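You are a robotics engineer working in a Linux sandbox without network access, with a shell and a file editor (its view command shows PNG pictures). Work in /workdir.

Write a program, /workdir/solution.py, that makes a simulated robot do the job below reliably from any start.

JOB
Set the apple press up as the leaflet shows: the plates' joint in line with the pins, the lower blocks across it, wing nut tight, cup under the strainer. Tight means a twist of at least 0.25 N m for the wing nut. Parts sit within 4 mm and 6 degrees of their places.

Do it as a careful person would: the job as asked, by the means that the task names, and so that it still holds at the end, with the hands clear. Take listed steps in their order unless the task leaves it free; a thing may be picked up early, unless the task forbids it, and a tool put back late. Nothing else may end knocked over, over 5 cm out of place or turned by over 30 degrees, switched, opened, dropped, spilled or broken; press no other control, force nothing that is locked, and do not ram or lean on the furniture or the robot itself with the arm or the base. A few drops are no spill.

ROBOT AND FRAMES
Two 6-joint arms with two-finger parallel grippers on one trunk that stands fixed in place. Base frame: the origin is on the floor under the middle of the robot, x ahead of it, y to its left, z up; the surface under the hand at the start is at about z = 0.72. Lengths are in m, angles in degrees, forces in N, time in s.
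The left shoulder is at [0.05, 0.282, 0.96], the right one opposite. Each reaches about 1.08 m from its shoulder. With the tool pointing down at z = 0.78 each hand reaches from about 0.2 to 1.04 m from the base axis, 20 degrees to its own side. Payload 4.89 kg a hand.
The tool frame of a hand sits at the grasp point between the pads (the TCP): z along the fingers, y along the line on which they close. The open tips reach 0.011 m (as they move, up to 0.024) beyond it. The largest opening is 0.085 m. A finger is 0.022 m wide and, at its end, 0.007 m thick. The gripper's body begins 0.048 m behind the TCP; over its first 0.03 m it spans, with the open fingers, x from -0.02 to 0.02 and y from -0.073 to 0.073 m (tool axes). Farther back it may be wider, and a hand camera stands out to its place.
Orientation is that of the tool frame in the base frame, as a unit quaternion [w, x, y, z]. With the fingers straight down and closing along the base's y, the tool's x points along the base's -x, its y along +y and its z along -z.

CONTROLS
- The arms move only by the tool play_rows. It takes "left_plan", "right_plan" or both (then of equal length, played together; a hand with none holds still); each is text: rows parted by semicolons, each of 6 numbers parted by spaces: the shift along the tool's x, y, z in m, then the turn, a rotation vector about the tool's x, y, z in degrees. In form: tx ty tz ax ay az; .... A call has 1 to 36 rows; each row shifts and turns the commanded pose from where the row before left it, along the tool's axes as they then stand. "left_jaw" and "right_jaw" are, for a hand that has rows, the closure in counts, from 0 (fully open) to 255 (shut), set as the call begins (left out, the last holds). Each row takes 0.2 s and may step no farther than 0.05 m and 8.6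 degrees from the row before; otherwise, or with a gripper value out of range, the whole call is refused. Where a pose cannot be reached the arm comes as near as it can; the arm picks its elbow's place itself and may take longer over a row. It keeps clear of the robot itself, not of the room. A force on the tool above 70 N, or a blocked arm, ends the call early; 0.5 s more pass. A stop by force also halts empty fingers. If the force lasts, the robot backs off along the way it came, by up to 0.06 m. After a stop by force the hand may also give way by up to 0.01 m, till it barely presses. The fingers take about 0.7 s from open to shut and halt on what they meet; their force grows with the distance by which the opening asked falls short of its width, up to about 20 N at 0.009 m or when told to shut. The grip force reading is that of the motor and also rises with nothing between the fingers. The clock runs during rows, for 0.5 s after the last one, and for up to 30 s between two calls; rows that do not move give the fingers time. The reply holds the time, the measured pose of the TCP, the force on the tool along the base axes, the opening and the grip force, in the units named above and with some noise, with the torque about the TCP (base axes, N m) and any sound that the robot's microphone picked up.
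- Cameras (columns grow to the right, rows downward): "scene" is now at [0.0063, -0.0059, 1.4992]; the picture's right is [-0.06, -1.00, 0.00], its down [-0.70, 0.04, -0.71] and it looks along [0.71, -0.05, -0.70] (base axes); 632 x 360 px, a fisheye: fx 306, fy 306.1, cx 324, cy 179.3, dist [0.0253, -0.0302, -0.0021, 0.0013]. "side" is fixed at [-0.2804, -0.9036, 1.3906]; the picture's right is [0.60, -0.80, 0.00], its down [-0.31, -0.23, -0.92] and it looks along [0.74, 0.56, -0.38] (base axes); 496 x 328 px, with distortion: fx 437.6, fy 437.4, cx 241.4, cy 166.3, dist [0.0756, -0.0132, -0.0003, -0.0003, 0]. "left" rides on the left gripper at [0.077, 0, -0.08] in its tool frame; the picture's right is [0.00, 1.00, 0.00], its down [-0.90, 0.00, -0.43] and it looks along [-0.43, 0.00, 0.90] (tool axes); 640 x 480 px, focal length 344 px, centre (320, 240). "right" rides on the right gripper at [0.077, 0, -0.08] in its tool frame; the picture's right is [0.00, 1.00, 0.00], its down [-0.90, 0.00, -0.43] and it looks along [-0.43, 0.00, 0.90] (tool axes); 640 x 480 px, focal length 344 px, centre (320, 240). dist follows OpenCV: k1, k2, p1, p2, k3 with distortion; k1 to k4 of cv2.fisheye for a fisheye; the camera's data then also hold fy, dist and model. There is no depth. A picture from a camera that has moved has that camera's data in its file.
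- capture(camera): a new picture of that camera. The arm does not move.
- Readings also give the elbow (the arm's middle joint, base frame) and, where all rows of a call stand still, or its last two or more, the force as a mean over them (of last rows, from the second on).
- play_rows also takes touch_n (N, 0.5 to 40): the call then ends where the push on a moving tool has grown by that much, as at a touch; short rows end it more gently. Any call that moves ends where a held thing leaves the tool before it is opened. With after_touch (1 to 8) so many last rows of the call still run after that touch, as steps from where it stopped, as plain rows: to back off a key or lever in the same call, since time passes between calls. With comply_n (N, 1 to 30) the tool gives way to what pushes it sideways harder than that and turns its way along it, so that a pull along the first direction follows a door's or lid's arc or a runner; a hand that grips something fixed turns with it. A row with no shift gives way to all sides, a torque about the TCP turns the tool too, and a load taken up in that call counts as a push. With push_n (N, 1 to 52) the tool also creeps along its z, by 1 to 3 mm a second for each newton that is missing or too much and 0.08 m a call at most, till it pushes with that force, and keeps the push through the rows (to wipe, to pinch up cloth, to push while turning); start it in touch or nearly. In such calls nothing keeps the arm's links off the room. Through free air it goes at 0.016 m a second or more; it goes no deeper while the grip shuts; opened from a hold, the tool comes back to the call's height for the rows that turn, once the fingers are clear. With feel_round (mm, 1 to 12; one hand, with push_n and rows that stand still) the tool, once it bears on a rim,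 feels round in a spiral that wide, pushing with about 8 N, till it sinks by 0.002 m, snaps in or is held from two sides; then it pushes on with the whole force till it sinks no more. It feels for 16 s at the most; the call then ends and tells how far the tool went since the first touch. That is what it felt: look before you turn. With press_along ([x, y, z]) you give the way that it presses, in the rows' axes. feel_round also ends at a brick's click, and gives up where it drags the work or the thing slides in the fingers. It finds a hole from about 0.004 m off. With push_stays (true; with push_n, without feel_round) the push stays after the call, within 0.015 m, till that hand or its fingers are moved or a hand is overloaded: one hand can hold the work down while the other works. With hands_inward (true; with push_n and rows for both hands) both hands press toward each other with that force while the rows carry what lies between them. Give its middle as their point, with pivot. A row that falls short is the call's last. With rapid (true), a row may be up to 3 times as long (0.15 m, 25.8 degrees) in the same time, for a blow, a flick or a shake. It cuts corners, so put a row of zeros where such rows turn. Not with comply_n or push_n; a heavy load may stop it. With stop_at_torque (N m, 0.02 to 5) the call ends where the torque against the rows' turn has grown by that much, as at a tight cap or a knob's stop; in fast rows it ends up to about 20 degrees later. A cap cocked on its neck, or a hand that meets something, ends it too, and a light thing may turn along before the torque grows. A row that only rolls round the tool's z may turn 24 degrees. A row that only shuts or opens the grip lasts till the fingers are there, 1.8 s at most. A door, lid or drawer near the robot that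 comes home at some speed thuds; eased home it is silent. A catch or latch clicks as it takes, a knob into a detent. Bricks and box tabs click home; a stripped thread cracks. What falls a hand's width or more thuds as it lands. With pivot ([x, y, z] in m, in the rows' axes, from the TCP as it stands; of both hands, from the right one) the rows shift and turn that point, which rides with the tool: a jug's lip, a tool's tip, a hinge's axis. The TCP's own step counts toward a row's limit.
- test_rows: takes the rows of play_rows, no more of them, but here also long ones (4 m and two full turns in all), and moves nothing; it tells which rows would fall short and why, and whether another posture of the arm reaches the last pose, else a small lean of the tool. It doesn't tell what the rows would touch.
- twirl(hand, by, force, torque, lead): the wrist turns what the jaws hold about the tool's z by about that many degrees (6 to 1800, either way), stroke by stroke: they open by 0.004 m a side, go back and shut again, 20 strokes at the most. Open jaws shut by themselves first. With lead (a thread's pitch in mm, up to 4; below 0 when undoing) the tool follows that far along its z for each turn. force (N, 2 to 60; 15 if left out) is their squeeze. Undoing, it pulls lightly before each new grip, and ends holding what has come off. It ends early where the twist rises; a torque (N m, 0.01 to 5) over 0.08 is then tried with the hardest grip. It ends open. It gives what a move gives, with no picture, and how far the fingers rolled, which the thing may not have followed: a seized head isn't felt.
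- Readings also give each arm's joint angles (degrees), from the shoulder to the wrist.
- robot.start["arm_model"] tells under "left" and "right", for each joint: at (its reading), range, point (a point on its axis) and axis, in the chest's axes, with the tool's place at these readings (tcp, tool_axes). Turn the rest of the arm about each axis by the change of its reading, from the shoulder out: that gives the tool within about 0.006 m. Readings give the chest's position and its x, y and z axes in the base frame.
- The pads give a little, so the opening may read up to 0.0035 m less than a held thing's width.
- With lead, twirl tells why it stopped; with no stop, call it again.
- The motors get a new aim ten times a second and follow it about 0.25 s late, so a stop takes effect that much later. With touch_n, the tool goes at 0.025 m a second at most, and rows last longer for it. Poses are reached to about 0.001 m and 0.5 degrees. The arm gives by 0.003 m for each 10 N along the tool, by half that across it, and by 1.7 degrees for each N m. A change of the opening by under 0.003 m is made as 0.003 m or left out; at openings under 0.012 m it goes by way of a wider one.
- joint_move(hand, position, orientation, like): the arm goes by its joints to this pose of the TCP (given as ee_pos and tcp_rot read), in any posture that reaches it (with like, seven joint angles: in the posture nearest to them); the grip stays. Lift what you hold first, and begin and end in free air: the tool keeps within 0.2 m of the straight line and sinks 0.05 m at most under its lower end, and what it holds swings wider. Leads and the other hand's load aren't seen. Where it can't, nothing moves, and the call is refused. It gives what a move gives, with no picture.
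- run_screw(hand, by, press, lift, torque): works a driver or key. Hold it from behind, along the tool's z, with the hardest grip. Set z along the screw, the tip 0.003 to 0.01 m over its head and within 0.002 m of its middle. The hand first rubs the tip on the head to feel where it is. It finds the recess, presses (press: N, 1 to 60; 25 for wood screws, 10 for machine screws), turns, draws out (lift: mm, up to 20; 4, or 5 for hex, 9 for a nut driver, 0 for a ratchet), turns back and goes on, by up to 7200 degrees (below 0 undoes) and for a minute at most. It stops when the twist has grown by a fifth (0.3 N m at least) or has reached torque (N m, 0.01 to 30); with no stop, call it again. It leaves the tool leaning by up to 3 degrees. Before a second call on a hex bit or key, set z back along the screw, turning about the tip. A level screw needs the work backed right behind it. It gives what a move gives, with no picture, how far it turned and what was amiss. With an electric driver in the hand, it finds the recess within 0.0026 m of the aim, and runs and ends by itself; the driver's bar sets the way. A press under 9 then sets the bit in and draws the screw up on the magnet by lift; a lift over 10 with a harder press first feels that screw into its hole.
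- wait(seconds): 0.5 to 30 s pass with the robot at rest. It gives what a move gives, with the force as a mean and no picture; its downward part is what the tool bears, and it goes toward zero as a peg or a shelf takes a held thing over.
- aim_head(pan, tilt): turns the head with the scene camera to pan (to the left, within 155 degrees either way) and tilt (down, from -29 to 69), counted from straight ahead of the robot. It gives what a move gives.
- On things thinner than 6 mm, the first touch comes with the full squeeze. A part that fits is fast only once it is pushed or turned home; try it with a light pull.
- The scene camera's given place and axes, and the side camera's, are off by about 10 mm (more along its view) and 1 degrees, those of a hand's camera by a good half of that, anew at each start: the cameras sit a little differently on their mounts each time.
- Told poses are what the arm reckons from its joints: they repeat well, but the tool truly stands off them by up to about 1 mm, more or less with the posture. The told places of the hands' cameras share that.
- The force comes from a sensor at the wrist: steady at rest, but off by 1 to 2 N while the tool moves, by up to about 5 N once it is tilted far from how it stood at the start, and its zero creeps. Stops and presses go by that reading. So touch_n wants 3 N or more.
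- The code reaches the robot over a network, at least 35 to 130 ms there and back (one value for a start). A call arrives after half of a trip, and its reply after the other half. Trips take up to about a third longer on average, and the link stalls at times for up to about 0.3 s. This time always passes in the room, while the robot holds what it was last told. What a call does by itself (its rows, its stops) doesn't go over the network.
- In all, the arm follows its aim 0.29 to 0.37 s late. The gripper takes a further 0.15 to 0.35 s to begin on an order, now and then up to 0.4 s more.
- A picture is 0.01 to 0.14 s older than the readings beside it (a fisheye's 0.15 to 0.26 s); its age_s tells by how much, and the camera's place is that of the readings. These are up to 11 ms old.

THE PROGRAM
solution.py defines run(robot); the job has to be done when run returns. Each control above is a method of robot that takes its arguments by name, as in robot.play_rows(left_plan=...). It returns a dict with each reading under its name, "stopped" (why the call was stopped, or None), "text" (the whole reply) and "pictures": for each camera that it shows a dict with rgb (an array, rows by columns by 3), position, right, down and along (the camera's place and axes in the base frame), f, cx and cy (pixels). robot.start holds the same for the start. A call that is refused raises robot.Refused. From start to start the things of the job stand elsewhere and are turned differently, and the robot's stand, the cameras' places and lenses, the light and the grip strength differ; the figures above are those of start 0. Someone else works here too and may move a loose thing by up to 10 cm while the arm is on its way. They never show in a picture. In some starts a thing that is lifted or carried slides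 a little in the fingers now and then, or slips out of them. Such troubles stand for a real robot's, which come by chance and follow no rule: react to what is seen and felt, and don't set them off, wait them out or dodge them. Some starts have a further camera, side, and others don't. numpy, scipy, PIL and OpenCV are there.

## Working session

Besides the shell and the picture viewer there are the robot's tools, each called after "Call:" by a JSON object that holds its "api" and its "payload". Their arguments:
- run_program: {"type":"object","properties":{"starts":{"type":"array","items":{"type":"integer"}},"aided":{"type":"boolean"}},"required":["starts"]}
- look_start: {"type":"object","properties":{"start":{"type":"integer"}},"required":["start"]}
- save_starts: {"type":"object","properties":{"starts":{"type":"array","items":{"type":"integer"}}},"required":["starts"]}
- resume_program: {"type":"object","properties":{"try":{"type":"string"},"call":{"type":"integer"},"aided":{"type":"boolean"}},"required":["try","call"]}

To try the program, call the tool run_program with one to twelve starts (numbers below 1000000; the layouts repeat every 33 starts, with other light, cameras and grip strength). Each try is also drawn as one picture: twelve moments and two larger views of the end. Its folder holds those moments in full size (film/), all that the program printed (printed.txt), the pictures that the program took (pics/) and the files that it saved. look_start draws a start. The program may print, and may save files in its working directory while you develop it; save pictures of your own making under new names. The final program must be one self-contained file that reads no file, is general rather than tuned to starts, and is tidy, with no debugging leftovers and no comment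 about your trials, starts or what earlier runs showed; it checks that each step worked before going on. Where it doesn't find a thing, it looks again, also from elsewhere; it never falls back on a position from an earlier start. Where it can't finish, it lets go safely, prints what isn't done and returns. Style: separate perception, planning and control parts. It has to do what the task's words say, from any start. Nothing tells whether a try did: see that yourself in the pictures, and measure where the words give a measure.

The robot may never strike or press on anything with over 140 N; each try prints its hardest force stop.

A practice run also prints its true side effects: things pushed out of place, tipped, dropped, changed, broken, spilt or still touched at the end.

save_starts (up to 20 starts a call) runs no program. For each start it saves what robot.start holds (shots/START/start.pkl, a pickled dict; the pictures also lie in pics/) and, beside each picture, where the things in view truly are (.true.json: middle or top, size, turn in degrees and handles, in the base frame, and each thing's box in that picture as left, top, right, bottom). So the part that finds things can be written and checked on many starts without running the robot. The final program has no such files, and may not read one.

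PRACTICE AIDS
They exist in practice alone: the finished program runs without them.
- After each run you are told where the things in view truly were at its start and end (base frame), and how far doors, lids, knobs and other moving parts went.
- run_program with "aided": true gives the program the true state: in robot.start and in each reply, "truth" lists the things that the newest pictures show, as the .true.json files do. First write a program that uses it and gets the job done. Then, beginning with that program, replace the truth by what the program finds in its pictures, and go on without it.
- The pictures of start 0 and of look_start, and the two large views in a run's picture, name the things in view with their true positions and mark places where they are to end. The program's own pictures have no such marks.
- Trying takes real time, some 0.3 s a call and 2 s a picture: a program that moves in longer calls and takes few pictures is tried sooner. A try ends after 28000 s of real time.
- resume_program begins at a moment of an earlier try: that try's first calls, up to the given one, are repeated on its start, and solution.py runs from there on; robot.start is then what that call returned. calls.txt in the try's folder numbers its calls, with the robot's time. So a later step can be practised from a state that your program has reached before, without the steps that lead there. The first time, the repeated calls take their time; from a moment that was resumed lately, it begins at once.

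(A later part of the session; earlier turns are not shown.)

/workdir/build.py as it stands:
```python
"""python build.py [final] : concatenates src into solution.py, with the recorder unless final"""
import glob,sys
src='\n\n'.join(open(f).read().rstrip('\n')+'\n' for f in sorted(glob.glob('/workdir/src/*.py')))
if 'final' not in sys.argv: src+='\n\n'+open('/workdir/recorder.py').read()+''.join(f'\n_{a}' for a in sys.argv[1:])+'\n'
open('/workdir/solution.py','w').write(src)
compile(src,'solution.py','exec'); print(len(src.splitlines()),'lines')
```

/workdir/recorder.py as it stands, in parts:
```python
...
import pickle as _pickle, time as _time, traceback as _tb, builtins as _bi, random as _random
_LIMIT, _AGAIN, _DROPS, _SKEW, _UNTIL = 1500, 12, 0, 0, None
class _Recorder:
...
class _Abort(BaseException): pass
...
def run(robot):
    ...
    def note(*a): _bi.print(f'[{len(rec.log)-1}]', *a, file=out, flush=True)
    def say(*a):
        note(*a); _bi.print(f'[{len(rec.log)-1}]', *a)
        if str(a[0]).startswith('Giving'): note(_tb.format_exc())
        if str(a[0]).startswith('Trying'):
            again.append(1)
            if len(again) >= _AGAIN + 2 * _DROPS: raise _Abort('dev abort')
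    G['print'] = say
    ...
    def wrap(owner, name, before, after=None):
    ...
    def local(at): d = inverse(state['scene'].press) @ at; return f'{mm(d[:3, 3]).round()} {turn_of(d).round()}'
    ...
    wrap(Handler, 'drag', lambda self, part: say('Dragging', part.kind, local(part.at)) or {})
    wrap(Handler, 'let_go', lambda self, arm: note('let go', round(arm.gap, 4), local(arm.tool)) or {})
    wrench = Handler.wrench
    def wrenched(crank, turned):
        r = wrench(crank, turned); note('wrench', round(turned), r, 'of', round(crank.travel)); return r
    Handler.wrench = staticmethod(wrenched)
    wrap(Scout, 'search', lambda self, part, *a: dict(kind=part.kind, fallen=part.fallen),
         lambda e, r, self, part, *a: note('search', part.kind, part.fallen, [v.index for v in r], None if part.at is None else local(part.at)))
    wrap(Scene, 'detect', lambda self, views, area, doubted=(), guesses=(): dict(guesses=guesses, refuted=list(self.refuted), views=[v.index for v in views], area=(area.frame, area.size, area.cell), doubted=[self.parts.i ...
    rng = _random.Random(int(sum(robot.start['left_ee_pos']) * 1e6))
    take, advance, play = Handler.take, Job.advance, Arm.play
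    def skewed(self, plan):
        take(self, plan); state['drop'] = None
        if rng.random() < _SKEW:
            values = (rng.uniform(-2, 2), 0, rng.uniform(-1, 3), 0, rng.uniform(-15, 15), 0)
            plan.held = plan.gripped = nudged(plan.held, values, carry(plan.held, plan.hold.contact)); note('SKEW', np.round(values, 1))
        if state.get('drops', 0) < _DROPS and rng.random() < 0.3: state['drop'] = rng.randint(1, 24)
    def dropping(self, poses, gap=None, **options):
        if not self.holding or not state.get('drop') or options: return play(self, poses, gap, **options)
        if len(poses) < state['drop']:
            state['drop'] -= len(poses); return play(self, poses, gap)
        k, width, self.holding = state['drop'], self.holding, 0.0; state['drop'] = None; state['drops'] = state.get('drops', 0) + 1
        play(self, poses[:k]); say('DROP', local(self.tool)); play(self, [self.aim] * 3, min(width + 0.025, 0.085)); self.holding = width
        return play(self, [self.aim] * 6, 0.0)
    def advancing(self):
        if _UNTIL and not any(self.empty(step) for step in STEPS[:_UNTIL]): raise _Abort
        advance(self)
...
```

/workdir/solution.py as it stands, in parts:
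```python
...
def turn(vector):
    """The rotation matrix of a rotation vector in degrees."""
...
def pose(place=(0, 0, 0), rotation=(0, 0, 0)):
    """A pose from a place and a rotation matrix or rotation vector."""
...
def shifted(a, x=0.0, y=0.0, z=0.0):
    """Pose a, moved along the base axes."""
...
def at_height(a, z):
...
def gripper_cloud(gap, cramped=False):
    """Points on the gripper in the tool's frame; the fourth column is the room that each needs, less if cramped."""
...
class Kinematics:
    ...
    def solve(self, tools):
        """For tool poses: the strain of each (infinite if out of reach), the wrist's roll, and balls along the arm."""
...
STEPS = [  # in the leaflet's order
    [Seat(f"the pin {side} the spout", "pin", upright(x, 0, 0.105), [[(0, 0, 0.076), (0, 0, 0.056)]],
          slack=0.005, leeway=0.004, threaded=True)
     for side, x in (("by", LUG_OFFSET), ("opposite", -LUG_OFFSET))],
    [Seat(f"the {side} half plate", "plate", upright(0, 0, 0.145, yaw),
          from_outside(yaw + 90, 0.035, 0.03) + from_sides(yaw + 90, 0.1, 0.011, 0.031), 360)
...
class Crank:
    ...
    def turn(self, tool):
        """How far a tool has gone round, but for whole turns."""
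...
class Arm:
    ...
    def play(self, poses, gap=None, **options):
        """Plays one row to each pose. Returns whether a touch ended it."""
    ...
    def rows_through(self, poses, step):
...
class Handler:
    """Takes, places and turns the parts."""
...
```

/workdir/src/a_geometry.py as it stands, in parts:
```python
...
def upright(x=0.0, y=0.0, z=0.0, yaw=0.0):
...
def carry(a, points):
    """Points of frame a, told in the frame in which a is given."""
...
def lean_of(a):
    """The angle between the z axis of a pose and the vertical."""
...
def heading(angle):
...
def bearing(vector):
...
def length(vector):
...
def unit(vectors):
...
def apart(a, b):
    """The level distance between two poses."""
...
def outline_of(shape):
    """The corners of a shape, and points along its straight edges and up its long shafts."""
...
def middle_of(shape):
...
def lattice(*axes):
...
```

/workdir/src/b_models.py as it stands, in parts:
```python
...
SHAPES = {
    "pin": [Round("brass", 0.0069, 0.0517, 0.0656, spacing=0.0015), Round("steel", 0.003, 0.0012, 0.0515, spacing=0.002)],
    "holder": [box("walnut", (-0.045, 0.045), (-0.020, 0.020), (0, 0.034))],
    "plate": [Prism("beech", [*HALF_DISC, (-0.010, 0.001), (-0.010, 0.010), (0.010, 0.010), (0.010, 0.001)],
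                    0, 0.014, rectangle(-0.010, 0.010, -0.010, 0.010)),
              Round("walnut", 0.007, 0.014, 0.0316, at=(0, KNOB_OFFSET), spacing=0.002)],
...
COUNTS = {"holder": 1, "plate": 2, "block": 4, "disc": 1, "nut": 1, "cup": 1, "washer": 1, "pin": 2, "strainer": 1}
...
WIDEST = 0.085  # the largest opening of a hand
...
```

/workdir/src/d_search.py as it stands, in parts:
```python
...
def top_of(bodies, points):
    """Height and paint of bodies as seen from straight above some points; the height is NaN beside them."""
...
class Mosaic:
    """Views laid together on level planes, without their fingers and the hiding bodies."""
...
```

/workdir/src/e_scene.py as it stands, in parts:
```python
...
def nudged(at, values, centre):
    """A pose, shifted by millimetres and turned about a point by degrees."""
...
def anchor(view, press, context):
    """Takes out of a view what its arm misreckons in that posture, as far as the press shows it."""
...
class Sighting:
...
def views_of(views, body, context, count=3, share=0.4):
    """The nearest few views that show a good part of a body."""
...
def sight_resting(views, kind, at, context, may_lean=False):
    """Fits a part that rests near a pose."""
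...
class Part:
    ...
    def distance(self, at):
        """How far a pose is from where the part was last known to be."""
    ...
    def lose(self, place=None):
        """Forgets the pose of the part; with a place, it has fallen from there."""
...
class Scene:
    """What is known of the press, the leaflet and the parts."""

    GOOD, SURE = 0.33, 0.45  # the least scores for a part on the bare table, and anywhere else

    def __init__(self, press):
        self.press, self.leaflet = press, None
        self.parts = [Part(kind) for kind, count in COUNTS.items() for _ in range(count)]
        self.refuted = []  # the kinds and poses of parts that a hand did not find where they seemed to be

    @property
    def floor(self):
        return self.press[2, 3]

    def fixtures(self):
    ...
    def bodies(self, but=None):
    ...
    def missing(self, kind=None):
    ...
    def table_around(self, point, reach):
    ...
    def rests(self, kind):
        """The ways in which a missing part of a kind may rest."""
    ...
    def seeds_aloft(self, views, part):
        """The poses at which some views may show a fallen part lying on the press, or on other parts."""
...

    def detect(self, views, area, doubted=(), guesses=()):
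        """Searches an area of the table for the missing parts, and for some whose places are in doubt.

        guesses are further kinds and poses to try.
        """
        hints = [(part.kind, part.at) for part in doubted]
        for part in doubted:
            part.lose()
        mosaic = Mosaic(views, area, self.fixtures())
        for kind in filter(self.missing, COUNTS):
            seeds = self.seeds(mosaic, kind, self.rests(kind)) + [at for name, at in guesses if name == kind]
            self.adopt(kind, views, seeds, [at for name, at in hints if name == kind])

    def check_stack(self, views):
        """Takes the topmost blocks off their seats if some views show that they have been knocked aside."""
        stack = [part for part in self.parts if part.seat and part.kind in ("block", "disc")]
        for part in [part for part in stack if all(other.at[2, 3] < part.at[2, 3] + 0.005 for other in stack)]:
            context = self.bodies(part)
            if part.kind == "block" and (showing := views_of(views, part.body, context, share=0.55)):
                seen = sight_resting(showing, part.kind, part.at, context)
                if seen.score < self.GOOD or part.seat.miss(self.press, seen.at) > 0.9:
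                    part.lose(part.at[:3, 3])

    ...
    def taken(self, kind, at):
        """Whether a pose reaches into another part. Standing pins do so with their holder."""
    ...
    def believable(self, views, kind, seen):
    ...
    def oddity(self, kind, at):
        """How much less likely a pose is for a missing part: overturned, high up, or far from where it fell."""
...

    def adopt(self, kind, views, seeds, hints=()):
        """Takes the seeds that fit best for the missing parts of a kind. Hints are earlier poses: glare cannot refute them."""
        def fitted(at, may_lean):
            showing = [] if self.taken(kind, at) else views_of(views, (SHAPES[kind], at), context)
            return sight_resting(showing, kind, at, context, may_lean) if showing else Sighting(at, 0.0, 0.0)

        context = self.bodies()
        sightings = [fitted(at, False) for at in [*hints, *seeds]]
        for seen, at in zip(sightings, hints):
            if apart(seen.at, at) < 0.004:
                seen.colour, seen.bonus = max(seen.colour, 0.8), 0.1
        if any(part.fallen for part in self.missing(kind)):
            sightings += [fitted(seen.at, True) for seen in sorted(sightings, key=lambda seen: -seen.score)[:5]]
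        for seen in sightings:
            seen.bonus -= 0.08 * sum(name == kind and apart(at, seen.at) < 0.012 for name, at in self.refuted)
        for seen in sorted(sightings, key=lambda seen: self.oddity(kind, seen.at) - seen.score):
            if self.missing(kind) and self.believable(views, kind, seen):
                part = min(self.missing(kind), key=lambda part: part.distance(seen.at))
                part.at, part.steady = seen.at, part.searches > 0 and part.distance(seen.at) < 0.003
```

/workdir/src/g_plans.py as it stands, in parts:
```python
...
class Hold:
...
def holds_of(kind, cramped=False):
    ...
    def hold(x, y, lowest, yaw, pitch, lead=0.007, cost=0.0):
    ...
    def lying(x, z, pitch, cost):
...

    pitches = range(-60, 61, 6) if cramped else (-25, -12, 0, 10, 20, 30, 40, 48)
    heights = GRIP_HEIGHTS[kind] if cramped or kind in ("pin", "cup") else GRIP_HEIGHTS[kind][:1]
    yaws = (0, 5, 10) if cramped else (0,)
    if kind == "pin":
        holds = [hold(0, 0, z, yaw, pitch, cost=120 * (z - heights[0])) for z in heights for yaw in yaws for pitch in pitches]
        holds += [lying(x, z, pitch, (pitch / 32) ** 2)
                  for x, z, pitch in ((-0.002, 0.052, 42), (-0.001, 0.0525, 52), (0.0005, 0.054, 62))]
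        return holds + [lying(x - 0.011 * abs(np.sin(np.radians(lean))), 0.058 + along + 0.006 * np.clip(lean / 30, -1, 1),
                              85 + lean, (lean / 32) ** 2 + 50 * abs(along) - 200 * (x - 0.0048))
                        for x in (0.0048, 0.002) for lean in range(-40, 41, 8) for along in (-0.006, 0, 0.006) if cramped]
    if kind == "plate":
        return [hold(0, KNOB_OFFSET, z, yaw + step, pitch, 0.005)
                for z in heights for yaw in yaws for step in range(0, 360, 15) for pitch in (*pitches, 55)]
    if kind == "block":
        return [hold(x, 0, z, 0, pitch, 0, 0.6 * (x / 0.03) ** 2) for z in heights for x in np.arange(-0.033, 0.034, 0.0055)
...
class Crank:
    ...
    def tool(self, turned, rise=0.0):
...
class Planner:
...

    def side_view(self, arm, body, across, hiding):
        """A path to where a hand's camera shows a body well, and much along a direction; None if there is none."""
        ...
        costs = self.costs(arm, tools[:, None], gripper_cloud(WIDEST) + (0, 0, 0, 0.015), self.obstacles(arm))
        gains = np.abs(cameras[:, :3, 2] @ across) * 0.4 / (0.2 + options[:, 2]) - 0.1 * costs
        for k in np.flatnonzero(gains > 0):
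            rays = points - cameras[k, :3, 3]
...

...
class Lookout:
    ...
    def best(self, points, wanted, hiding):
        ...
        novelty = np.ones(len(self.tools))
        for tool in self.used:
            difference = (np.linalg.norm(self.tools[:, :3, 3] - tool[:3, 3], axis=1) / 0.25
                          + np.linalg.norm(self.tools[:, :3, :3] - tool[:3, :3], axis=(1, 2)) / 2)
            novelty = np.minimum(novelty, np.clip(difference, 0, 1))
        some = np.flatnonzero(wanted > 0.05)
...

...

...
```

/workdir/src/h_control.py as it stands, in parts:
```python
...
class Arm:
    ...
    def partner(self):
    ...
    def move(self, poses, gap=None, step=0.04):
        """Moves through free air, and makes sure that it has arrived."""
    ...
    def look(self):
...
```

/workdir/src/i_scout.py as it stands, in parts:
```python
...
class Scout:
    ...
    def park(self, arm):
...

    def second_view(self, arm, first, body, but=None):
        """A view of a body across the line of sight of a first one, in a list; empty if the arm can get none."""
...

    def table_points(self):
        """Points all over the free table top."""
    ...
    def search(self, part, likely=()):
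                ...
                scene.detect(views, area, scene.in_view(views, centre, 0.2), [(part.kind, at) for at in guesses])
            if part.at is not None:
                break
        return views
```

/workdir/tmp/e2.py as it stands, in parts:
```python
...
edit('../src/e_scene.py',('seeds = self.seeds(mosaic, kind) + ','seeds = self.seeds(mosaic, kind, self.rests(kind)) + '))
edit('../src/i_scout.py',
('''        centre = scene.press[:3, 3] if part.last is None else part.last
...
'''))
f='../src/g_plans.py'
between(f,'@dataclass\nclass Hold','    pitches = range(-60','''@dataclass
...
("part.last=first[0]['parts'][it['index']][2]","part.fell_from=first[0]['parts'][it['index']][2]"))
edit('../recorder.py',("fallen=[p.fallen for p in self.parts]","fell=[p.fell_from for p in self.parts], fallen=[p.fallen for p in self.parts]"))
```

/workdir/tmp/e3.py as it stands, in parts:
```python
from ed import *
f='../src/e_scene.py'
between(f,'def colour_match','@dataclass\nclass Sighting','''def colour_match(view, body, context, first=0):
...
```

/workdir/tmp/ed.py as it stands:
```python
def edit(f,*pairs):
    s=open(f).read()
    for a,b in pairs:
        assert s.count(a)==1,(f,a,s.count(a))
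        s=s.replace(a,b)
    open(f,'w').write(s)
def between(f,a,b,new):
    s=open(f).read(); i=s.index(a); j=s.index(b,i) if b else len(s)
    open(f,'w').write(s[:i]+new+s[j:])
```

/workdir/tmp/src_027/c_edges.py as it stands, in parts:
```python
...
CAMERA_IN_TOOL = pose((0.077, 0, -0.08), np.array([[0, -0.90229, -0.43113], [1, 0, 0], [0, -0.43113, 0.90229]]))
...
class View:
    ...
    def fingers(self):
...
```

View /workdir/tmp/o.png

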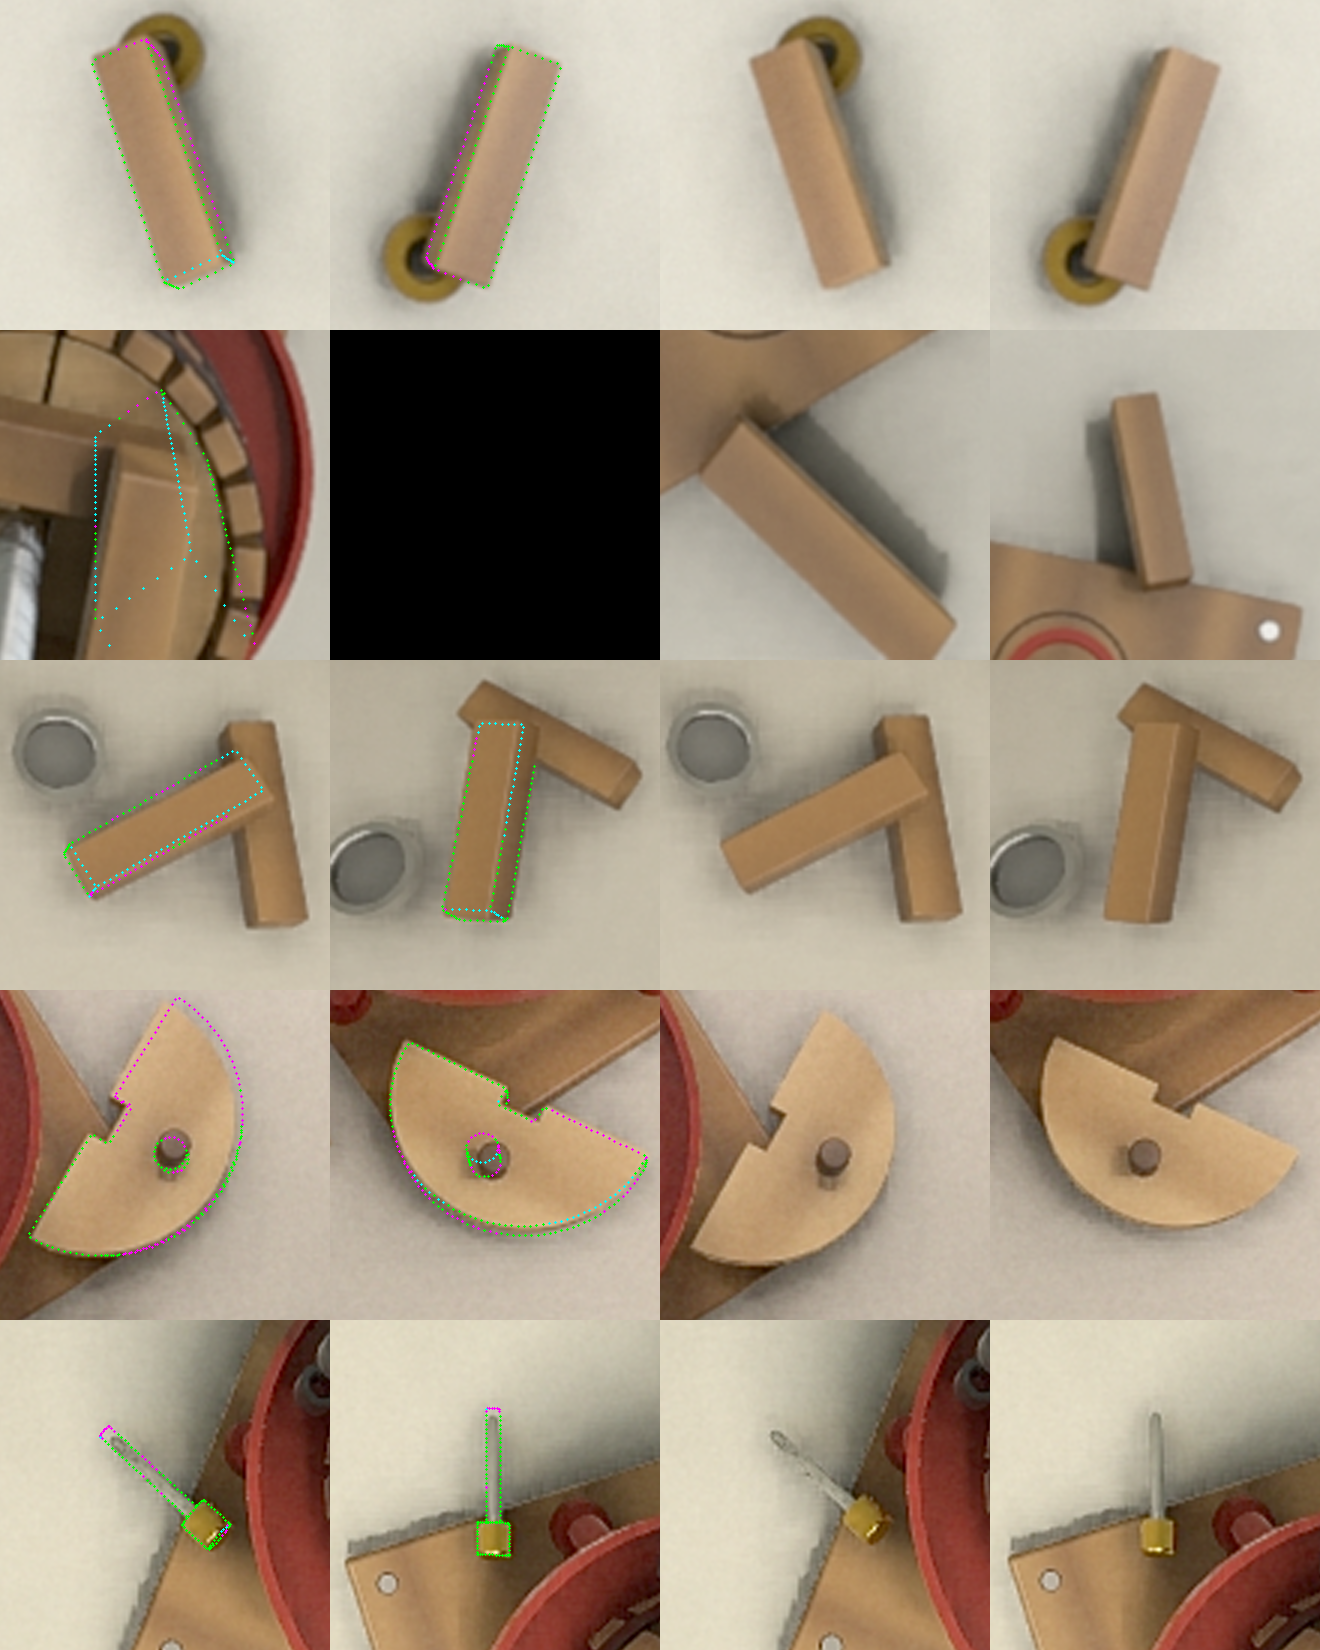

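```bash
cd /workdir/tmp; cat > e4.py <<'EOF'
from ed import *
f='../src/e_scene.py'
between(f,'    def detect(','    def check_stack','''    def detect(self, views, area, doubted=(), guesses=()):
        """Searches an area of the table for the missing parts, and for some whose places are in doubt.

        guesses are further kinds and poses to try.
        """
        hints = []
        for part in doubted:
            context = self.bodies(part)
            seen = self.sight(views, part.kind, part.at, context)
            if seen.score > self.PLAIN and apart(seen.at, part.at) < 0.004 and not part.fallen:
                part.at = seen.at
            else:
                hints.append((part.kind, part.at))
                part.lose()
        mosaic = Mosaic(views, area, self.fixtures())
        for kind in filter(self.missing, COUNTS):
            seeds = self.seeds(mosaic, kind, self.rests(kind)) + [at for name, at in guesses if name == kind]
            self.adopt(kind, views, seeds, [at for name, at in hints if name == kind])

''')
between(f,'    def adopt(',None,'''    def settled(self, kind, at):
        """The pose into which a part would sink on what lies under it."""
        centre = carry(at, middle_of(SHAPES[kind]))
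        points = carry(at, outline_of(SHAPES[kind]))
        low = [([solid for solid in shape if place[2, 3] + solid.high < points[:, 2].min() + 0.024], place)
               for shape, place in self.bodies() if lean_of(place) < 90]
        depths = np.fmax(top_of(low, points)[0], self.floor) - points[:, 2]
        slopes = lattice(*[np.linspace(-0.45, 0.45, 37)] * 2)
        rises = (depths - slopes @ (points - centre)[:, :2].T).max(1)
        best = (rises + 0.004 * np.linalg.norm(slopes, axis=1)).argmin()
        x, y = np.degrees(np.arctan(slopes[best]))
        return nudged(at, (0, 0, 1000 * rises[best], y, -x, 0), centre)

    @staticmethod
    def sight(views, kind, at, context, may_lean=False):
        """Fits a resting part in the best of some views."""
        showing = views_of(views, (SHAPES[kind], at), context)
        return sight_resting(showing, kind, at, context, may_lean) if showing else Sighting(at, 0.0, 0.0)

    def adopt(self, kind, views, seeds, hints=()):
        """Takes the seeds that fit best for the missing parts of a kind. Hints are earlier poses: glare cannot refute them."""
        context = self.bodies()
        sightings = [self.sight(views, kind, at, context) for at in hints]
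        for seen, at in zip(sightings, hints):
            if apart(seen.at, at) < 0.004:
                seen.colour, seen.bonus = max(seen.colour, 0.8), 0.1
        fallen = any(part.fallen for part in self.missing(kind))
        sightings += [self.sight(views, kind, at, context) for at in seeds if fallen or not self.taken(kind, at)]
        if fallen:
            best = sorted(sightings, key=lambda seen: self.oddity(kind, seen.at) - seen.score)[:8]
            sightings += [self.sight(views, kind, self.settled(kind, seen.at), context, k < 4) for k, seen in enumerate(best)]
        for seen in sightings:
            seen.bonus -= 0.08 * sum(name == kind and apart(at, seen.at) < 0.012 for name, at in self.refuted)
        for seen in sorted(sightings, key=lambda seen: self.oddity(kind, seen.at) - seen.score):
            if self.missing(kind) and self.believable(views, kind, seen):
                part = min(self.missing(kind), key=lambda part: part.distance(seen.at))
                part.at, part.steady = seen.at, part.searches > 0 and part.distance(seen.at) < 0.003
''')
edit(f,('''and anywhere else
''','''and anywhere else
    PLAIN = 0.65  # a part that shows so well in its old place is not searched for
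'''))
edit('../src/g_plans.py',
('''        for tool in self.used:
            difference = (np.linalg.norm(self.tools[:, :3, 3] - tool[:3, 3], axis=1) / 0.25
                          + np.linalg.norm(self.tools[:, :3, :3] - tool[:3, :3], axis=(1, 2)) / 2)
''','''        for tool in self.used:
            difference = (np.linalg.norm((self.cameras - tool @ CAMERA_IN_TOOL)[:, :3, 3], axis=1) / 0.22
                          + np.linalg.norm((self.tools - tool)[:, :3, :3], axis=(1, 2)) / 5)
'''),
('''        return holds + [lying(x - 0.011 * abs(np.sin(np.radians(lean))), 0.058 + along + 0.006 * np.clip(lean / 30, -1, 1),
                              85 + lean, (lean / 32) ** 2 + 50 * abs(along) - 200 * (x - 0.0048))
                        for x in (0.0048, 0.002) for lean in range(-40, 41, 8) for along in (-0.006, 0, 0.006) if cramped]
''','''        more = [lying(x - 0.011 * abs(np.sin(np.radians(lean))), 0.058 + along + 0.006 * np.clip(lean / 30, -1, 1),
                      85 + lean, (lean / 32) ** 2 + 50 * abs(along) - 200 * (x - 0.0048))
                for x in (0.0048, 0.002) for lean in range(-56, 57, 8) for along in (-0.006, 0, 0.006) if cramped]
        return holds + more + [replace(hold, tool=hold.tool @ upright(yaw=180)) for hold in more]
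'''),
('''        gains = np.abs(cameras[:, :3, 2] @ across) * 0.4 / (0.2 + options[:, 2]) - 0.1 * costs
''','''        gains = np.abs(cameras[:, :3, 2] @ across) ** keenness * 0.4 / (0.2 + options[:, 2]) - 0.1 * costs
'''),
('def side_view(self, arm, body, across, hiding):','def side_view(self, arm, body, across, hiding, keenness=1):'))
f='../src/i_scout.py'
between(f,'    def second_view','    def table_points','''    def view_along(self, arm, direction, body, hiding, keenness=1):
        """A close view of a body, much along a direction, in a list; empty if the arm can get none."""
        path = self.planner.side_view(arm, body, direction, hiding, keenness)
        if path is None:
            return []
        arm.move(path, WIDEST)
        return [anchor(arm.look(), self.scene.press, [*hiding, body])]

    def second_view(self, arm, first, body, but=None):
        """A view of a body across the line of sight of a first one, in a list; empty if the arm can get none."""
        hiding = self.scene.bodies(but) + (first.fingers() if arm.partner.holding else [])
        return self.view_along(arm, first.tool[:3, 1], body, hiding)

''')
edit(f,('''            if part.at is not None:
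                break
        return views''','''            if part.at is not None and part.fallen:
                views += self.examine(part)
            if part.at is not None:
                break
        return views

    def examine(self, part):
        """Looks closely from two sides how a fallen part lies, and whether it is there at all. Returns the views."""
        scene, views, at = self.scene, [], part.at
        arm = min(self.arms, key=lambda arm: length(arm.kinematics.base - at[:3, 3]))
        self.park(arm.partner)
        for angle in bearing(at[:2, 3] - arm.kinematics.base[:2]) + np.array([-50, 50]):
            views += self.view_along(arm, unit(np.r_[heading(angle), -1.3]), part.body, scene.bodies(part), 8)
        if len(views) == 2:
            part.lose()
            guesses = [(part.kind, guess) for guess in (at, *scene.seeds_aloft(views, part))]
            scene.detect(views, scene.table_around(at[:3, 3], 0.12), guesses=guesses)
        if part.at is None:
            scene.refuted.append((part.kind, at))
        return views'''))
edit('../recorder.py',("    wrap(Scene, 'detect',","    wrap(Scout, 'examine', lambda self, part: dict(kind=part.kind, found=part.at), lambda e, r, self, part: note('   examine', local(e['found']), [v.index for v in r], None if part.at is None else local(part.at)))\n    wrap(Scene, 'detect',"))
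EOF
python e4.py; cd ..; python build.py; (timeout 570 python tmp/bench.py block,027_28:147,027_26:76,025_27:138,027_11:216,027_30:131,027_9:131,027_0:454 v > tmp/bench1.txt 2>&1; cat tmp/bench1.txt)
```

```text
2624 lines
025_10:231 block t0 got 2 | 0.77(s0.80 c0.92 n2 z-0 l0 e2) | 0.37(s0.41 c0.82 n2 z22 l0 e119) 11s
025_10:247 block t0 got 1 | 0.81(s0.85 c0.90 n2 z-0 l0 e1) | 0.49(s0.50 c0.94 n1 z10 l0 e352) 10s
025_15:170 block t0 got 0 | 0.69(s0.71 c0.94 n2 z0 l0 e0) | 0.71(s0.79 c0.81 n2 z19 l24 e299) 7s
025_15:263 block t90 got 1 | 0.82(s0.85 c0.94 n2 z-0 l0 e1) | 0.53(s0.57 c0.85 n2 z14 l0 e16) 9s
025_27:138 pin t0 got 2 | 0.76(s0.81 c0.87 n2 z105 l0 e2) | 0.59(s0.64 c0.86 n1 z89 l0 e15) 13s
027_0:195 block t0 got 1 | 0.73(s0.75 c0.96 n2 z-0 l0 e1) | 0.44(s0.48 c0.82 n2 z-0 l0 e13) 12s
027_0:266 block t88 got 5 | 0.49(s0.50 c0.95 n2 z0 l0 e5) | 0.43(s0.45 c0.93 n2 z14 l0 e9) 8s
027_0:454 strainer t0 got 1 | 0.76(s0.76 c1.00 n2 z10 l0 e1) | 0.75(s0.75 c1.00 n2 z0 l0 e11) 16s
027_11:216 plate t7 got 2 | 0.57(s0.57 c0.97 n2 z11 l0 e2) | 0.67(s0.68 c0.98 n2 z159 l0 e201) 16s
027_15:218 block t90 got 3 | 0.75(s0.76 c0.97 n2 z10 l0 e3) | 0.75(s0.76 c0.99 n2 z0 l0 e12) 11s
027_15:242 block t90 got 0 | 0.88(s0.91 c0.92 n2 z0 l0 e0) | 0.52(s0.54 c0.91 n2 z5 l16 e176) 10s
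027_26:76 pin t71 got 3 | 0.73(s0.78 c0.89 n2 z3 l74 e3) | 0.63(s0.67 c0.90 n2 z17 l85 e48) 15s
027_28:147 plate t12 got 3 | 0.55(s0.55 c0.98 n2 z11 l10 e3) | 0.44(s0.46 c0.92 n2 z164 l0 e214) 17s
027_29:275 block t87 got 1 | 0.57(s0.58 c0.97 n2 z6 l7 e1) | 0.70(s0.71 c0.98 n1 z201 l25 e301) 16s
027_30:131 pin t85 got 1 | 0.69(s0.72 c0.92 n2 z17 l85 e1) | 0.85(s0.85 c0.99 n2 z3 l85 e13) 12s
027_31:257 block t90 got 1 | 0.69(s0.70 c0.96 n2 z0 l0 e1) | 0.57(s0.65 c0.77 n2 z20 l26 e48) 10s
027_31:305 block t90 got 1 | 0.68(s0.76 c0.81 n2 z-1 l17 e4) | 0.68(s0.69 c0.98 n2 z5 l30 e120) 9s
027_32:214 block t84 got 3 | 0.77(s0.77 c0.99 n2 z12 l14 e3) | 0.59(s0.59 c1.00 n2 z0 l0 e16) 8s
027_32:235 block t90 got 2 | 0.80(s0.82 c0.97 n2 z-0 l0 e2) | 0.49(s0.51 c0.93 n1 z11 l0 e203) 9s
027_9:131 pin t85 got 1 | 0.57(s0.77 c0.55 n2 z3 l85 e1) | 0.60(s0.66 c0.81 n1 z148 l85 e308) 9s
027_9:438 block t180 got 1 | 0.73(s0.74 c0.98 n2 z-0 l0 e1) | 0.22(s0.28 c0.63 n2 z45 l90 e38) 5s
good 20 near 1 false 0 none 0
```

```bash
cd /workdir/tmp; cat > e5.py <<'EOF'
from ed import *
edit('../recorder.py',
("_LIMIT, _AGAIN, _DROPS, _SKEW, _UNTIL = 1500, 12, 0, 0, None","_LIMIT, _AGAIN, _DROPS, _SKEW, _UNTIL, _TIP, _ONLY = 1500, 12, 0, 0, None, 0, None"),
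("""    def dropping(self, poses, gap=None, **options):
""","""        if lean_of(plan.source) < 20 and state.get(plan.part.kind, 0) < _TIP:
            state[plan.part.kind] = state.get(plan.part.kind, 0) + 1; state['tip'] = plan.part.kind
    def dropping(self, poses, gap=None, **options):
        if self.holding and state.get('tip'):
            kind, width, start = state.pop('tip'), self.holding, self.aim; up = shifted(start, z=0.09); out = bearing(start[:2, 3] - self.kinematics.base[:2])
            tilts = [pose(up[:3, 3], turn((*(a * heading(out - 90 + b)), 0)) @ up[:3, :3]) for a in {'strainer': (100, 90, 80, 70), 'pin': (20,)}.get(kind, (80, 70, 60)) for b in (0, 15, -15, 30, -30)]
            good = [t for t in tilts if np.isfinite(self.kinematics.solve(t[None])[0][0])]
            if good:
                tilt = good[0]; low = max(carry(tilt, gripper_cloud(0.085)[:, :3])[:, 2].min(), 0); low = min(low, (self.kinematics.solve(tilt[None])[2][0, :, 2] - 0.066).min())
                tilt = shifted(tilt, z=max(0.72 + 0.06 - low, -0.03)); up = shifted(up, z=max(tilt[2, 3] - up[2, 3], 0))
                play(self, self.rows_through([up, tilt], 0.02)); self.holding = 0.0; say('TIP', kind, local(self.tool)); play(self, [self.aim] * 4, min(width + 0.025, 0.085))
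                play(self, self.rows_through([at_height(start, tilt[2, 3] + 0.03)], 0.02), 0.0); self.holding = width
                return play(self, [self.aim] * 2, 0.0)
"""),
("""    def advancing(self):
""","""    if _ONLY: STEPS[:] = [step for step in STEPS if step[0].kind in _ONLY]; Handler.tighten = lambda self, nut: None
    def advancing(self):
"""),
("_AGAIN + 2 * _DROPS","_AGAIN + 2 * _DROPS + 6 * _TIP"))
EOF
python e5.py; cd ..; python build.py TIP=2 'ONLY=("nut","strainer","cup")'; tail -3 solution.py
```

```text
2639 lines

_TIP=2
_ONLY=("nut","strainer","cup")
```

Call:
{"api": "run_program", "payload": {"starts": [1,3,5,20], "aided": true}}

```text
start 1: the program ran to its end; ended at 1219 s after 245 calls; force stops 0; side effects: none; picture: runs/028_start1/film.png
truly, at the start (base frame, m): basket pin middle [0.546, 0.425, 0.757], turned -111.0 degrees; basket pin middle [0.59, 0.408, 0.757], turned -111.0 degrees; half plate middle [0.655, 0.228, 0.736], turned 6.0 degrees; half plate middle [0.733, 0.363, 0.736], turned 4.0 degrees; oak block middle [0.676, -0.429, 0.731], turned -12.0 degrees; oak block middle [0.452, -0.094, 0.731], turned 102.0 degrees; oak block middle [0.661, -0.521, 0.731], turned 64.0 degrees; oak block middle [0.733, -0.314, 0.731], turned 118.0 degrees; iron pressure disc middle [0.484, 0.302, 0.729], turned -109.0 degrees; brass washer middle [0.686, -0.189, 0.724], turned 84.0 degrees; little strainer middle [0.64, -0.297, 0.73], turned 166.0 degrees; green enamel cup middle [0.52, -0.344, 0.744], turned -136.0 degrees; wing nut middle [0.486, 0.013, 0.735], turned -32.0 degrees; leaflet middle [0.942, -0.366, 0.853], turned -86.0 degrees; pin holder middle [0.568, 0.416, 0.737], turned -21.0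 degrees
truly, at the end (base frame, m): basket pin middle [0.546, 0.425, 0.757], turned -111.0 degrees; basket pin middle [0.59, 0.408, 0.757], turned -111.0 degrees; half plate middle [0.655, 0.228, 0.736], turned 6.0 degrees; half plate middle [0.733, 0.363, 0.736], turned 4.0 degrees; oak block middle [0.676, -0.429, 0.731], turned -12.0 degrees; oak block middle [0.452, -0.094, 0.731], turned 102.0 degrees; oak block middle [0.661, -0.521, 0.731], turned 64.0 degrees; oak block middle [0.733, -0.314, 0.731], turned 118.0 degrees; iron pressure disc middle [0.484, 0.302, 0.729], turned -109.0 degrees; brass washer middle [0.686, -0.189, 0.724], turned 84.0 degrees; little strainer middle [0.64, -0.297, 0.73], turned 166.0 degrees; green enamel cup middle [0.52, -0.344, 0.744], turned -136.0 degrees; wing nut middle [0.562, -0.056, 0.735], turned -16.0 degrees
[66] TIP nut [  32. -201.  183.] [-48.  88.  26.]
[72] Trying again: the part has slipped out of the fingers.
[85] Dragging nut [ 116. -130.   14.] [ 74. -75. -92.]
[85] Trying again: there is no way to take the nut.
[97] Dragging nut [ 116. -130.   14.] [ 73. -75. -92.]
[97] Trying again: there is no way to take the nut.
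[109] Dragging nut [ 116. -130.   14.] [ 74. -75. -92.]
[109] Trying again: there is no way to take the nut.
[123] Dragging nut [ 116. -130.   14.] [ 73. -75. -91.]
[123] Trying again: there is no way to take the nut.
[137] Dragging nut [ 116. -130.   14.] [ 73. -75. -91.]
[137] Trying again: there is no way to take the nut.
[149] Dragging nut [ 116. -130.   14.] [ 73. -75. -91.]
[149] Trying again: there is no way to take the nut.
[161] Dragging nut [ 116. -130.   14.] [ 74. -75. -92.]
[161] Trying again: there is no way to take the nut.
[175] Dragging nut [ 116. -130.   15.] [ 73. -75. -92.]
[175] Trying again: there is no way to take the nut.
[187] Dragging nut [ 116. -130.   14.] [ 74. -75. -92.]
[187] Trying again: there is no way to take the nut.
[201] Dragging nut [ 116. -130.   15.] [ 73. -75. -91.]
[201] Trying again: there is no way to take the nut.
[215] Dragging nut [ 116. -130.   14.] [ 73. -75. -91.]
[215] Trying again: there is no way to take the nut.
[227] Dragging nut [ 116. -130.   15.] [ 73. -75. -91.]
[227] Trying again: there is no way to take the nut.
[241] Dragging nut [ 116. -130.   15.] [ 73. -75. -91.]
[241] Trying again: there is no way to take the nut.
[245] Not done: the wing nut is not in place; the strainer is not in place; the cup is not in place; the wing nut is not tight.

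start 3: the program ran to its end; ended at 699 s after 259 calls; force stops 0; side effects: none; picture: runs/028_start3/film.png
truly, at the start (base frame, m): basket pin middle [0.78, 0.241, 0.757], turned -83.0 degrees; basket pin middle [0.828, 0.247, 0.757], turned -83.0 degrees; half plate middle [0.785, 0.165, 0.736], turned 2.0 degrees; half plate middle [0.612, 0.07, 0.736], turned -74.0 degrees; oak block middle [0.555, -0.407, 0.731], turned 105.0 degrees; oak block middle [0.931, -0.555, 0.731], turned 128.0 degrees; oak block middle [0.885, -0.3, 0.731], turned 6.0 degrees; oak block middle [0.746, -0.376, 0.731], turned -113.0 degrees; iron pressure disc middle [0.989, 0.399, 0.729], turned -6.0 degrees; brass washer middle [0.668, -0.069, 0.724], turned -120.0 degrees; little strainer middle [0.823, -0.417, 0.73], turned 21.0 degrees; green enamel cup middle [0.645, -0.165, 0.744], turned 176.0 degrees; wing nut middle [0.632, -0.341, 0.735], turned 47.0 degrees
truly, at the end (base frame, m): basket pin middle [0.78, 0.241, 0.757], turned -83.0 degrees; basket pin middle [0.828, 0.247, 0.757], turned -83.0 degrees; half plate middle [0.785, 0.165, 0.736], turned 2.0 degrees; half plate middle [0.612, 0.07, 0.736], turned -74.0 degrees; oak block middle [0.555, -0.407, 0.731], turned 105.0 degrees; oak block middle [0.931, -0.555, 0.731], turned 128.0 degrees; oak block middle [0.885, -0.3, 0.731], turned 6.0 degrees; oak block middle [0.746, -0.376, 0.731], turned -113.0 degrees; iron pressure disc middle [0.989, 0.399, 0.729], turned -6.0 degrees; brass washer middle [0.668, -0.069, 0.724], turned -120.0 degrees; little strainer middle [0.981, -0.091, 0.73], turned 79.0 degrees; green enamel cup middle [0.645, -0.165, 0.744], turned 176.0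 degrees; wing nut middle [0.837, -0.005, 0.976], turned -55.0 degrees; leaflet middle [1.125, -0.26, 0.853], turned -104.0 degrees
[72] TIP nut [ 338. -206.  248.] [-88.  25.  57.]
[78] Trying again: the part has slipped out of the fingers.
[144] TIP nut [-232. -210.  258.] [-28.  87.  71.]
[150] Trying again: the part has slipped out of the fingers.
[226] TIP strainer [412. -15. 265.] [-38.  90. 108.]
[232] Trying again: the part has slipped out of the fingers.
[253] TIP strainer [302. 156. 305.] [-43.  85. 139.]
[259] Trying again: the part has slipped out of the fingers.
[259] Trying again: the right arm has no way there.
[259] Trying again: the right arm has no way there.
[259] Trying again: the right arm has no way there.
[259] Giving up: no strainer was found.
[259] Not done: the strainer is not in place; the cup is not in place.

start 5: the program ran to its end; ended at 1143 s after 273 calls; force stops 0; side effects: none; picture: runs/028_start5/film.png
truly, at the start (base frame, m): basket pin middle [0.813, 0.275, 0.757], turned -82.0 degrees; basket pin middle [0.86, 0.281, 0.757], turned -82.0 degrees; half plate middle [0.993, 0.19, 0.736], turned 12.0 degrees; half plate middle [0.739, 0.175, 0.736], turned -91.0 degrees; oak block middle [0.769, -0.631, 0.731], turned -85.0 degrees; oak block middle [0.664, -0.514, 0.731], turned -61.0 degrees; oak block middle [0.633, -0.186, 0.731], turned -174.0 degrees; oak block middle [0.688, -0.328, 0.731], turned -43.0 degrees; iron pressure disc middle [0.755, 0.41, 0.729], turned 123.0 degrees; brass washer middle [0.837, -0.491, 0.724], turned 168.0 degrees; little strainer middle [0.948, -0.493, 0.73], turned 164.0 degrees; green enamel cup middle [0.863, -0.396, 0.744], turned 69.0 degrees;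 wing nut middle [0.701, -0.11, 0.735], turned 11.0 degrees
truly, at the end (base frame, m): basket pin middle [0.813, 0.275, 0.757], turned -82.0 degrees; basket pin middle [0.86, 0.281, 0.757], turned -82.0 degrees; half plate middle [0.993, 0.19, 0.736], turned 12.0 degrees; half plate middle [0.739, 0.175, 0.736], turned -91.0 degrees; oak block middle [0.769, -0.631, 0.731], turned -85.0 degrees; oak block middle [0.664, -0.514, 0.731], turned -61.0 degrees; oak block middle [0.633, -0.186, 0.731], turned -174.0 degrees; oak block middle [0.688, -0.328, 0.731], turned -43.0 degrees; iron pressure disc middle [0.755, 0.41, 0.729], turned 123.0 degrees; brass washer middle [0.837, -0.491, 0.724], turned 168.0 degrees; little strainer middle [0.948, -0.493, 0.73], turned 164.0 degrees; green enamel cup middle [0.863, -0.396, 0.744], turned 69.0 degrees; wing nut middle [0.758, 0.075, 0.735], turned -92.0 degrees
[72] TIP nut [  55. -189.  264.] [-72.  64. 101.]
[78] Trying again: the part has slipped out of the fingers.
[131] Trying again: the part has slipped out of the fingers.
[144] Dragging nut [-131. -144.   14.] [-14. 118. 118.]
[144] Trying again: there is no way to take the nut.
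[156] Dragging nut [-131. -144.   14.] [-14. 118. 118.]
[156] Trying again: there is no way to take the nut.
[168] Dragging nut [-131. -144.   14.] [-14. 118. 118.]
[168] Trying again: there is no way to take the nut.
[180] Dragging nut [-131. -144.   14.] [-13. 118. 118.]
[180] Trying again: there is no way to take the nut.
[192] Dragging nut [-131. -144.   14.] [-14. 118. 118.]
[192] Trying again: there is no way to take the nut.
[204] Dragging nut [-131. -144.   14.] [-14. 118. 118.]
[204] Trying again: there is no way to take the nut.
[216] Dragging nut [-131. -144.   14.] [-14. 118. 118.]
[216] Trying again: there is no way to take the nut.
[228] Dragging nut [-131. -144.   14.] [-13. 118. 118.]
[228] Trying again: there is no way to take the nut.
[242] Dragging nut [-131. -144.   14.] [-14. 118. 118.]
[242] Trying again: there is no way to take the nut.
[258] Dragging nut [-131. -144.   14.] [-14. 118. 118.]
[258] Trying again: there is no way to take the nut.
[270] Dragging nut [-131. -144.   14.] [-14. 118. 118.]
[270] Trying again: there is no way to take the nut.
[273] Not done: the wing nut is not in place; the strainer is not in place; the cup is not in place; the wing nut is not tight.

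start 20: the program ran to its end; ended at 480 s after 162 calls; force stops 0; side effects: none; picture: runs/028_start20/film.png
truly, at the start (base frame, m): basket pin middle [0.544, 0.547, 0.757], turned -114.0 degrees; basket pin middle [0.588, 0.527, 0.757], turned -114.0 degrees; half plate middle [0.94, 0.393, 0.736], turned 40.0 degrees; half plate middle [0.779, 0.483, 0.736], turned 115.0 degrees; oak block middle [0.526, -0.01, 0.731], turned 25.0 degrees; oak block middle [0.698, -0.204, 0.731], turned -124.0 degrees; oak block middle [0.555, 0.099, 0.731], turned -94.0 degrees; oak block middle [0.782, -0.007, 0.731], turned -108.0 degrees; iron pressure disc middle [0.92, 0.537, 0.729], turned -15.0 degrees; brass washer middle [0.898, 0.238, 0.724], turned -118.0 degrees; little strainer middle [0.92, -0.021, 0.73], turned 76.0 degrees; green enamel cup middle [0.82, -0.165, 0.744], turned 73.0 degrees; wing nut middle [0.643, -0.024, 0.735], turned -95.0 degrees; pin holder middle [0.566, 0.537, 0.737], turned -24.0 degrees
truly, at the end (base frame, m): 
[62] TIP nut [269. -94. 183.] [  4. 113.  78.]
[68] Trying again: the part has slipped out of the fingers.
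[97] TIP nut [226. -69. 125.] [-58.  99.  33.]
[103] Trying again: the part has slipped out of the fingers.
[156] TIP strainer [266. 181. 304.] [  56.  -82. -143.]
[162] Trying again: the part has slipped out of the fingers.
[162] Trying again: the right arm has no way there.
[162] Trying again: the right arm has no way there.
[162] Trying again: the right arm has no way there.
[162] Giving up: no strainer was found.
[162] Not done: the strainer is not in place; the cup is not in place.
```

```bash
cd /workdir; ls; wc -l src/*; cat build.py; ls runs | tail -30
```

```text
__pycache__
ba.py
build.py
dev.py
lib0.py
lib1.py
mv.py
pics
recorder.py
runs
shots
solution.py
src
start0
tmp
   252 src/a_geometry.py
   120 src/b_models.py
   209 src/c_edges.py
   149 src/d_search.py
   380 src/e_scene.py
   209 src/f_reach.py
   542 src/g_plans.py
   143 src/h_control.py
   178 src/i_scout.py
   239 src/j_handling.py
    83 src/k_job.py
  2504 total
"""python build.py [final] : concatenates src into solution.py, with the recorder unless final"""
import glob,sys
src='\n\n'.join(open(f).read().rstrip('\n')+'\n' for f in sorted(glob.glob('/workdir/src/*.py')))
if 'final' not in sys.argv: src+='\n\n'+open('/workdir/recorder.py').read()+''.join(f'\n_{a}' for a in sys.argv[1:])+'\n'
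open('/workdir/solution.py','w').write(src)
compile(src,'solution.py','exec'); print(len(src.splitlines()),'lines')
025_start25
025_start27
026_start0
026_start10
026_start11
026_start14
026_start17
026_start18
026_start21
026_start26
026_start30
026_start31
026_start32
026_start9
027_start0
027_start11
027_start15
027_start20
027_start24
027_start26
027_start28
027_start29
027_start30
027_start31
027_start32
027_start9
028_start1
028_start20
028_start3
028_start5
```

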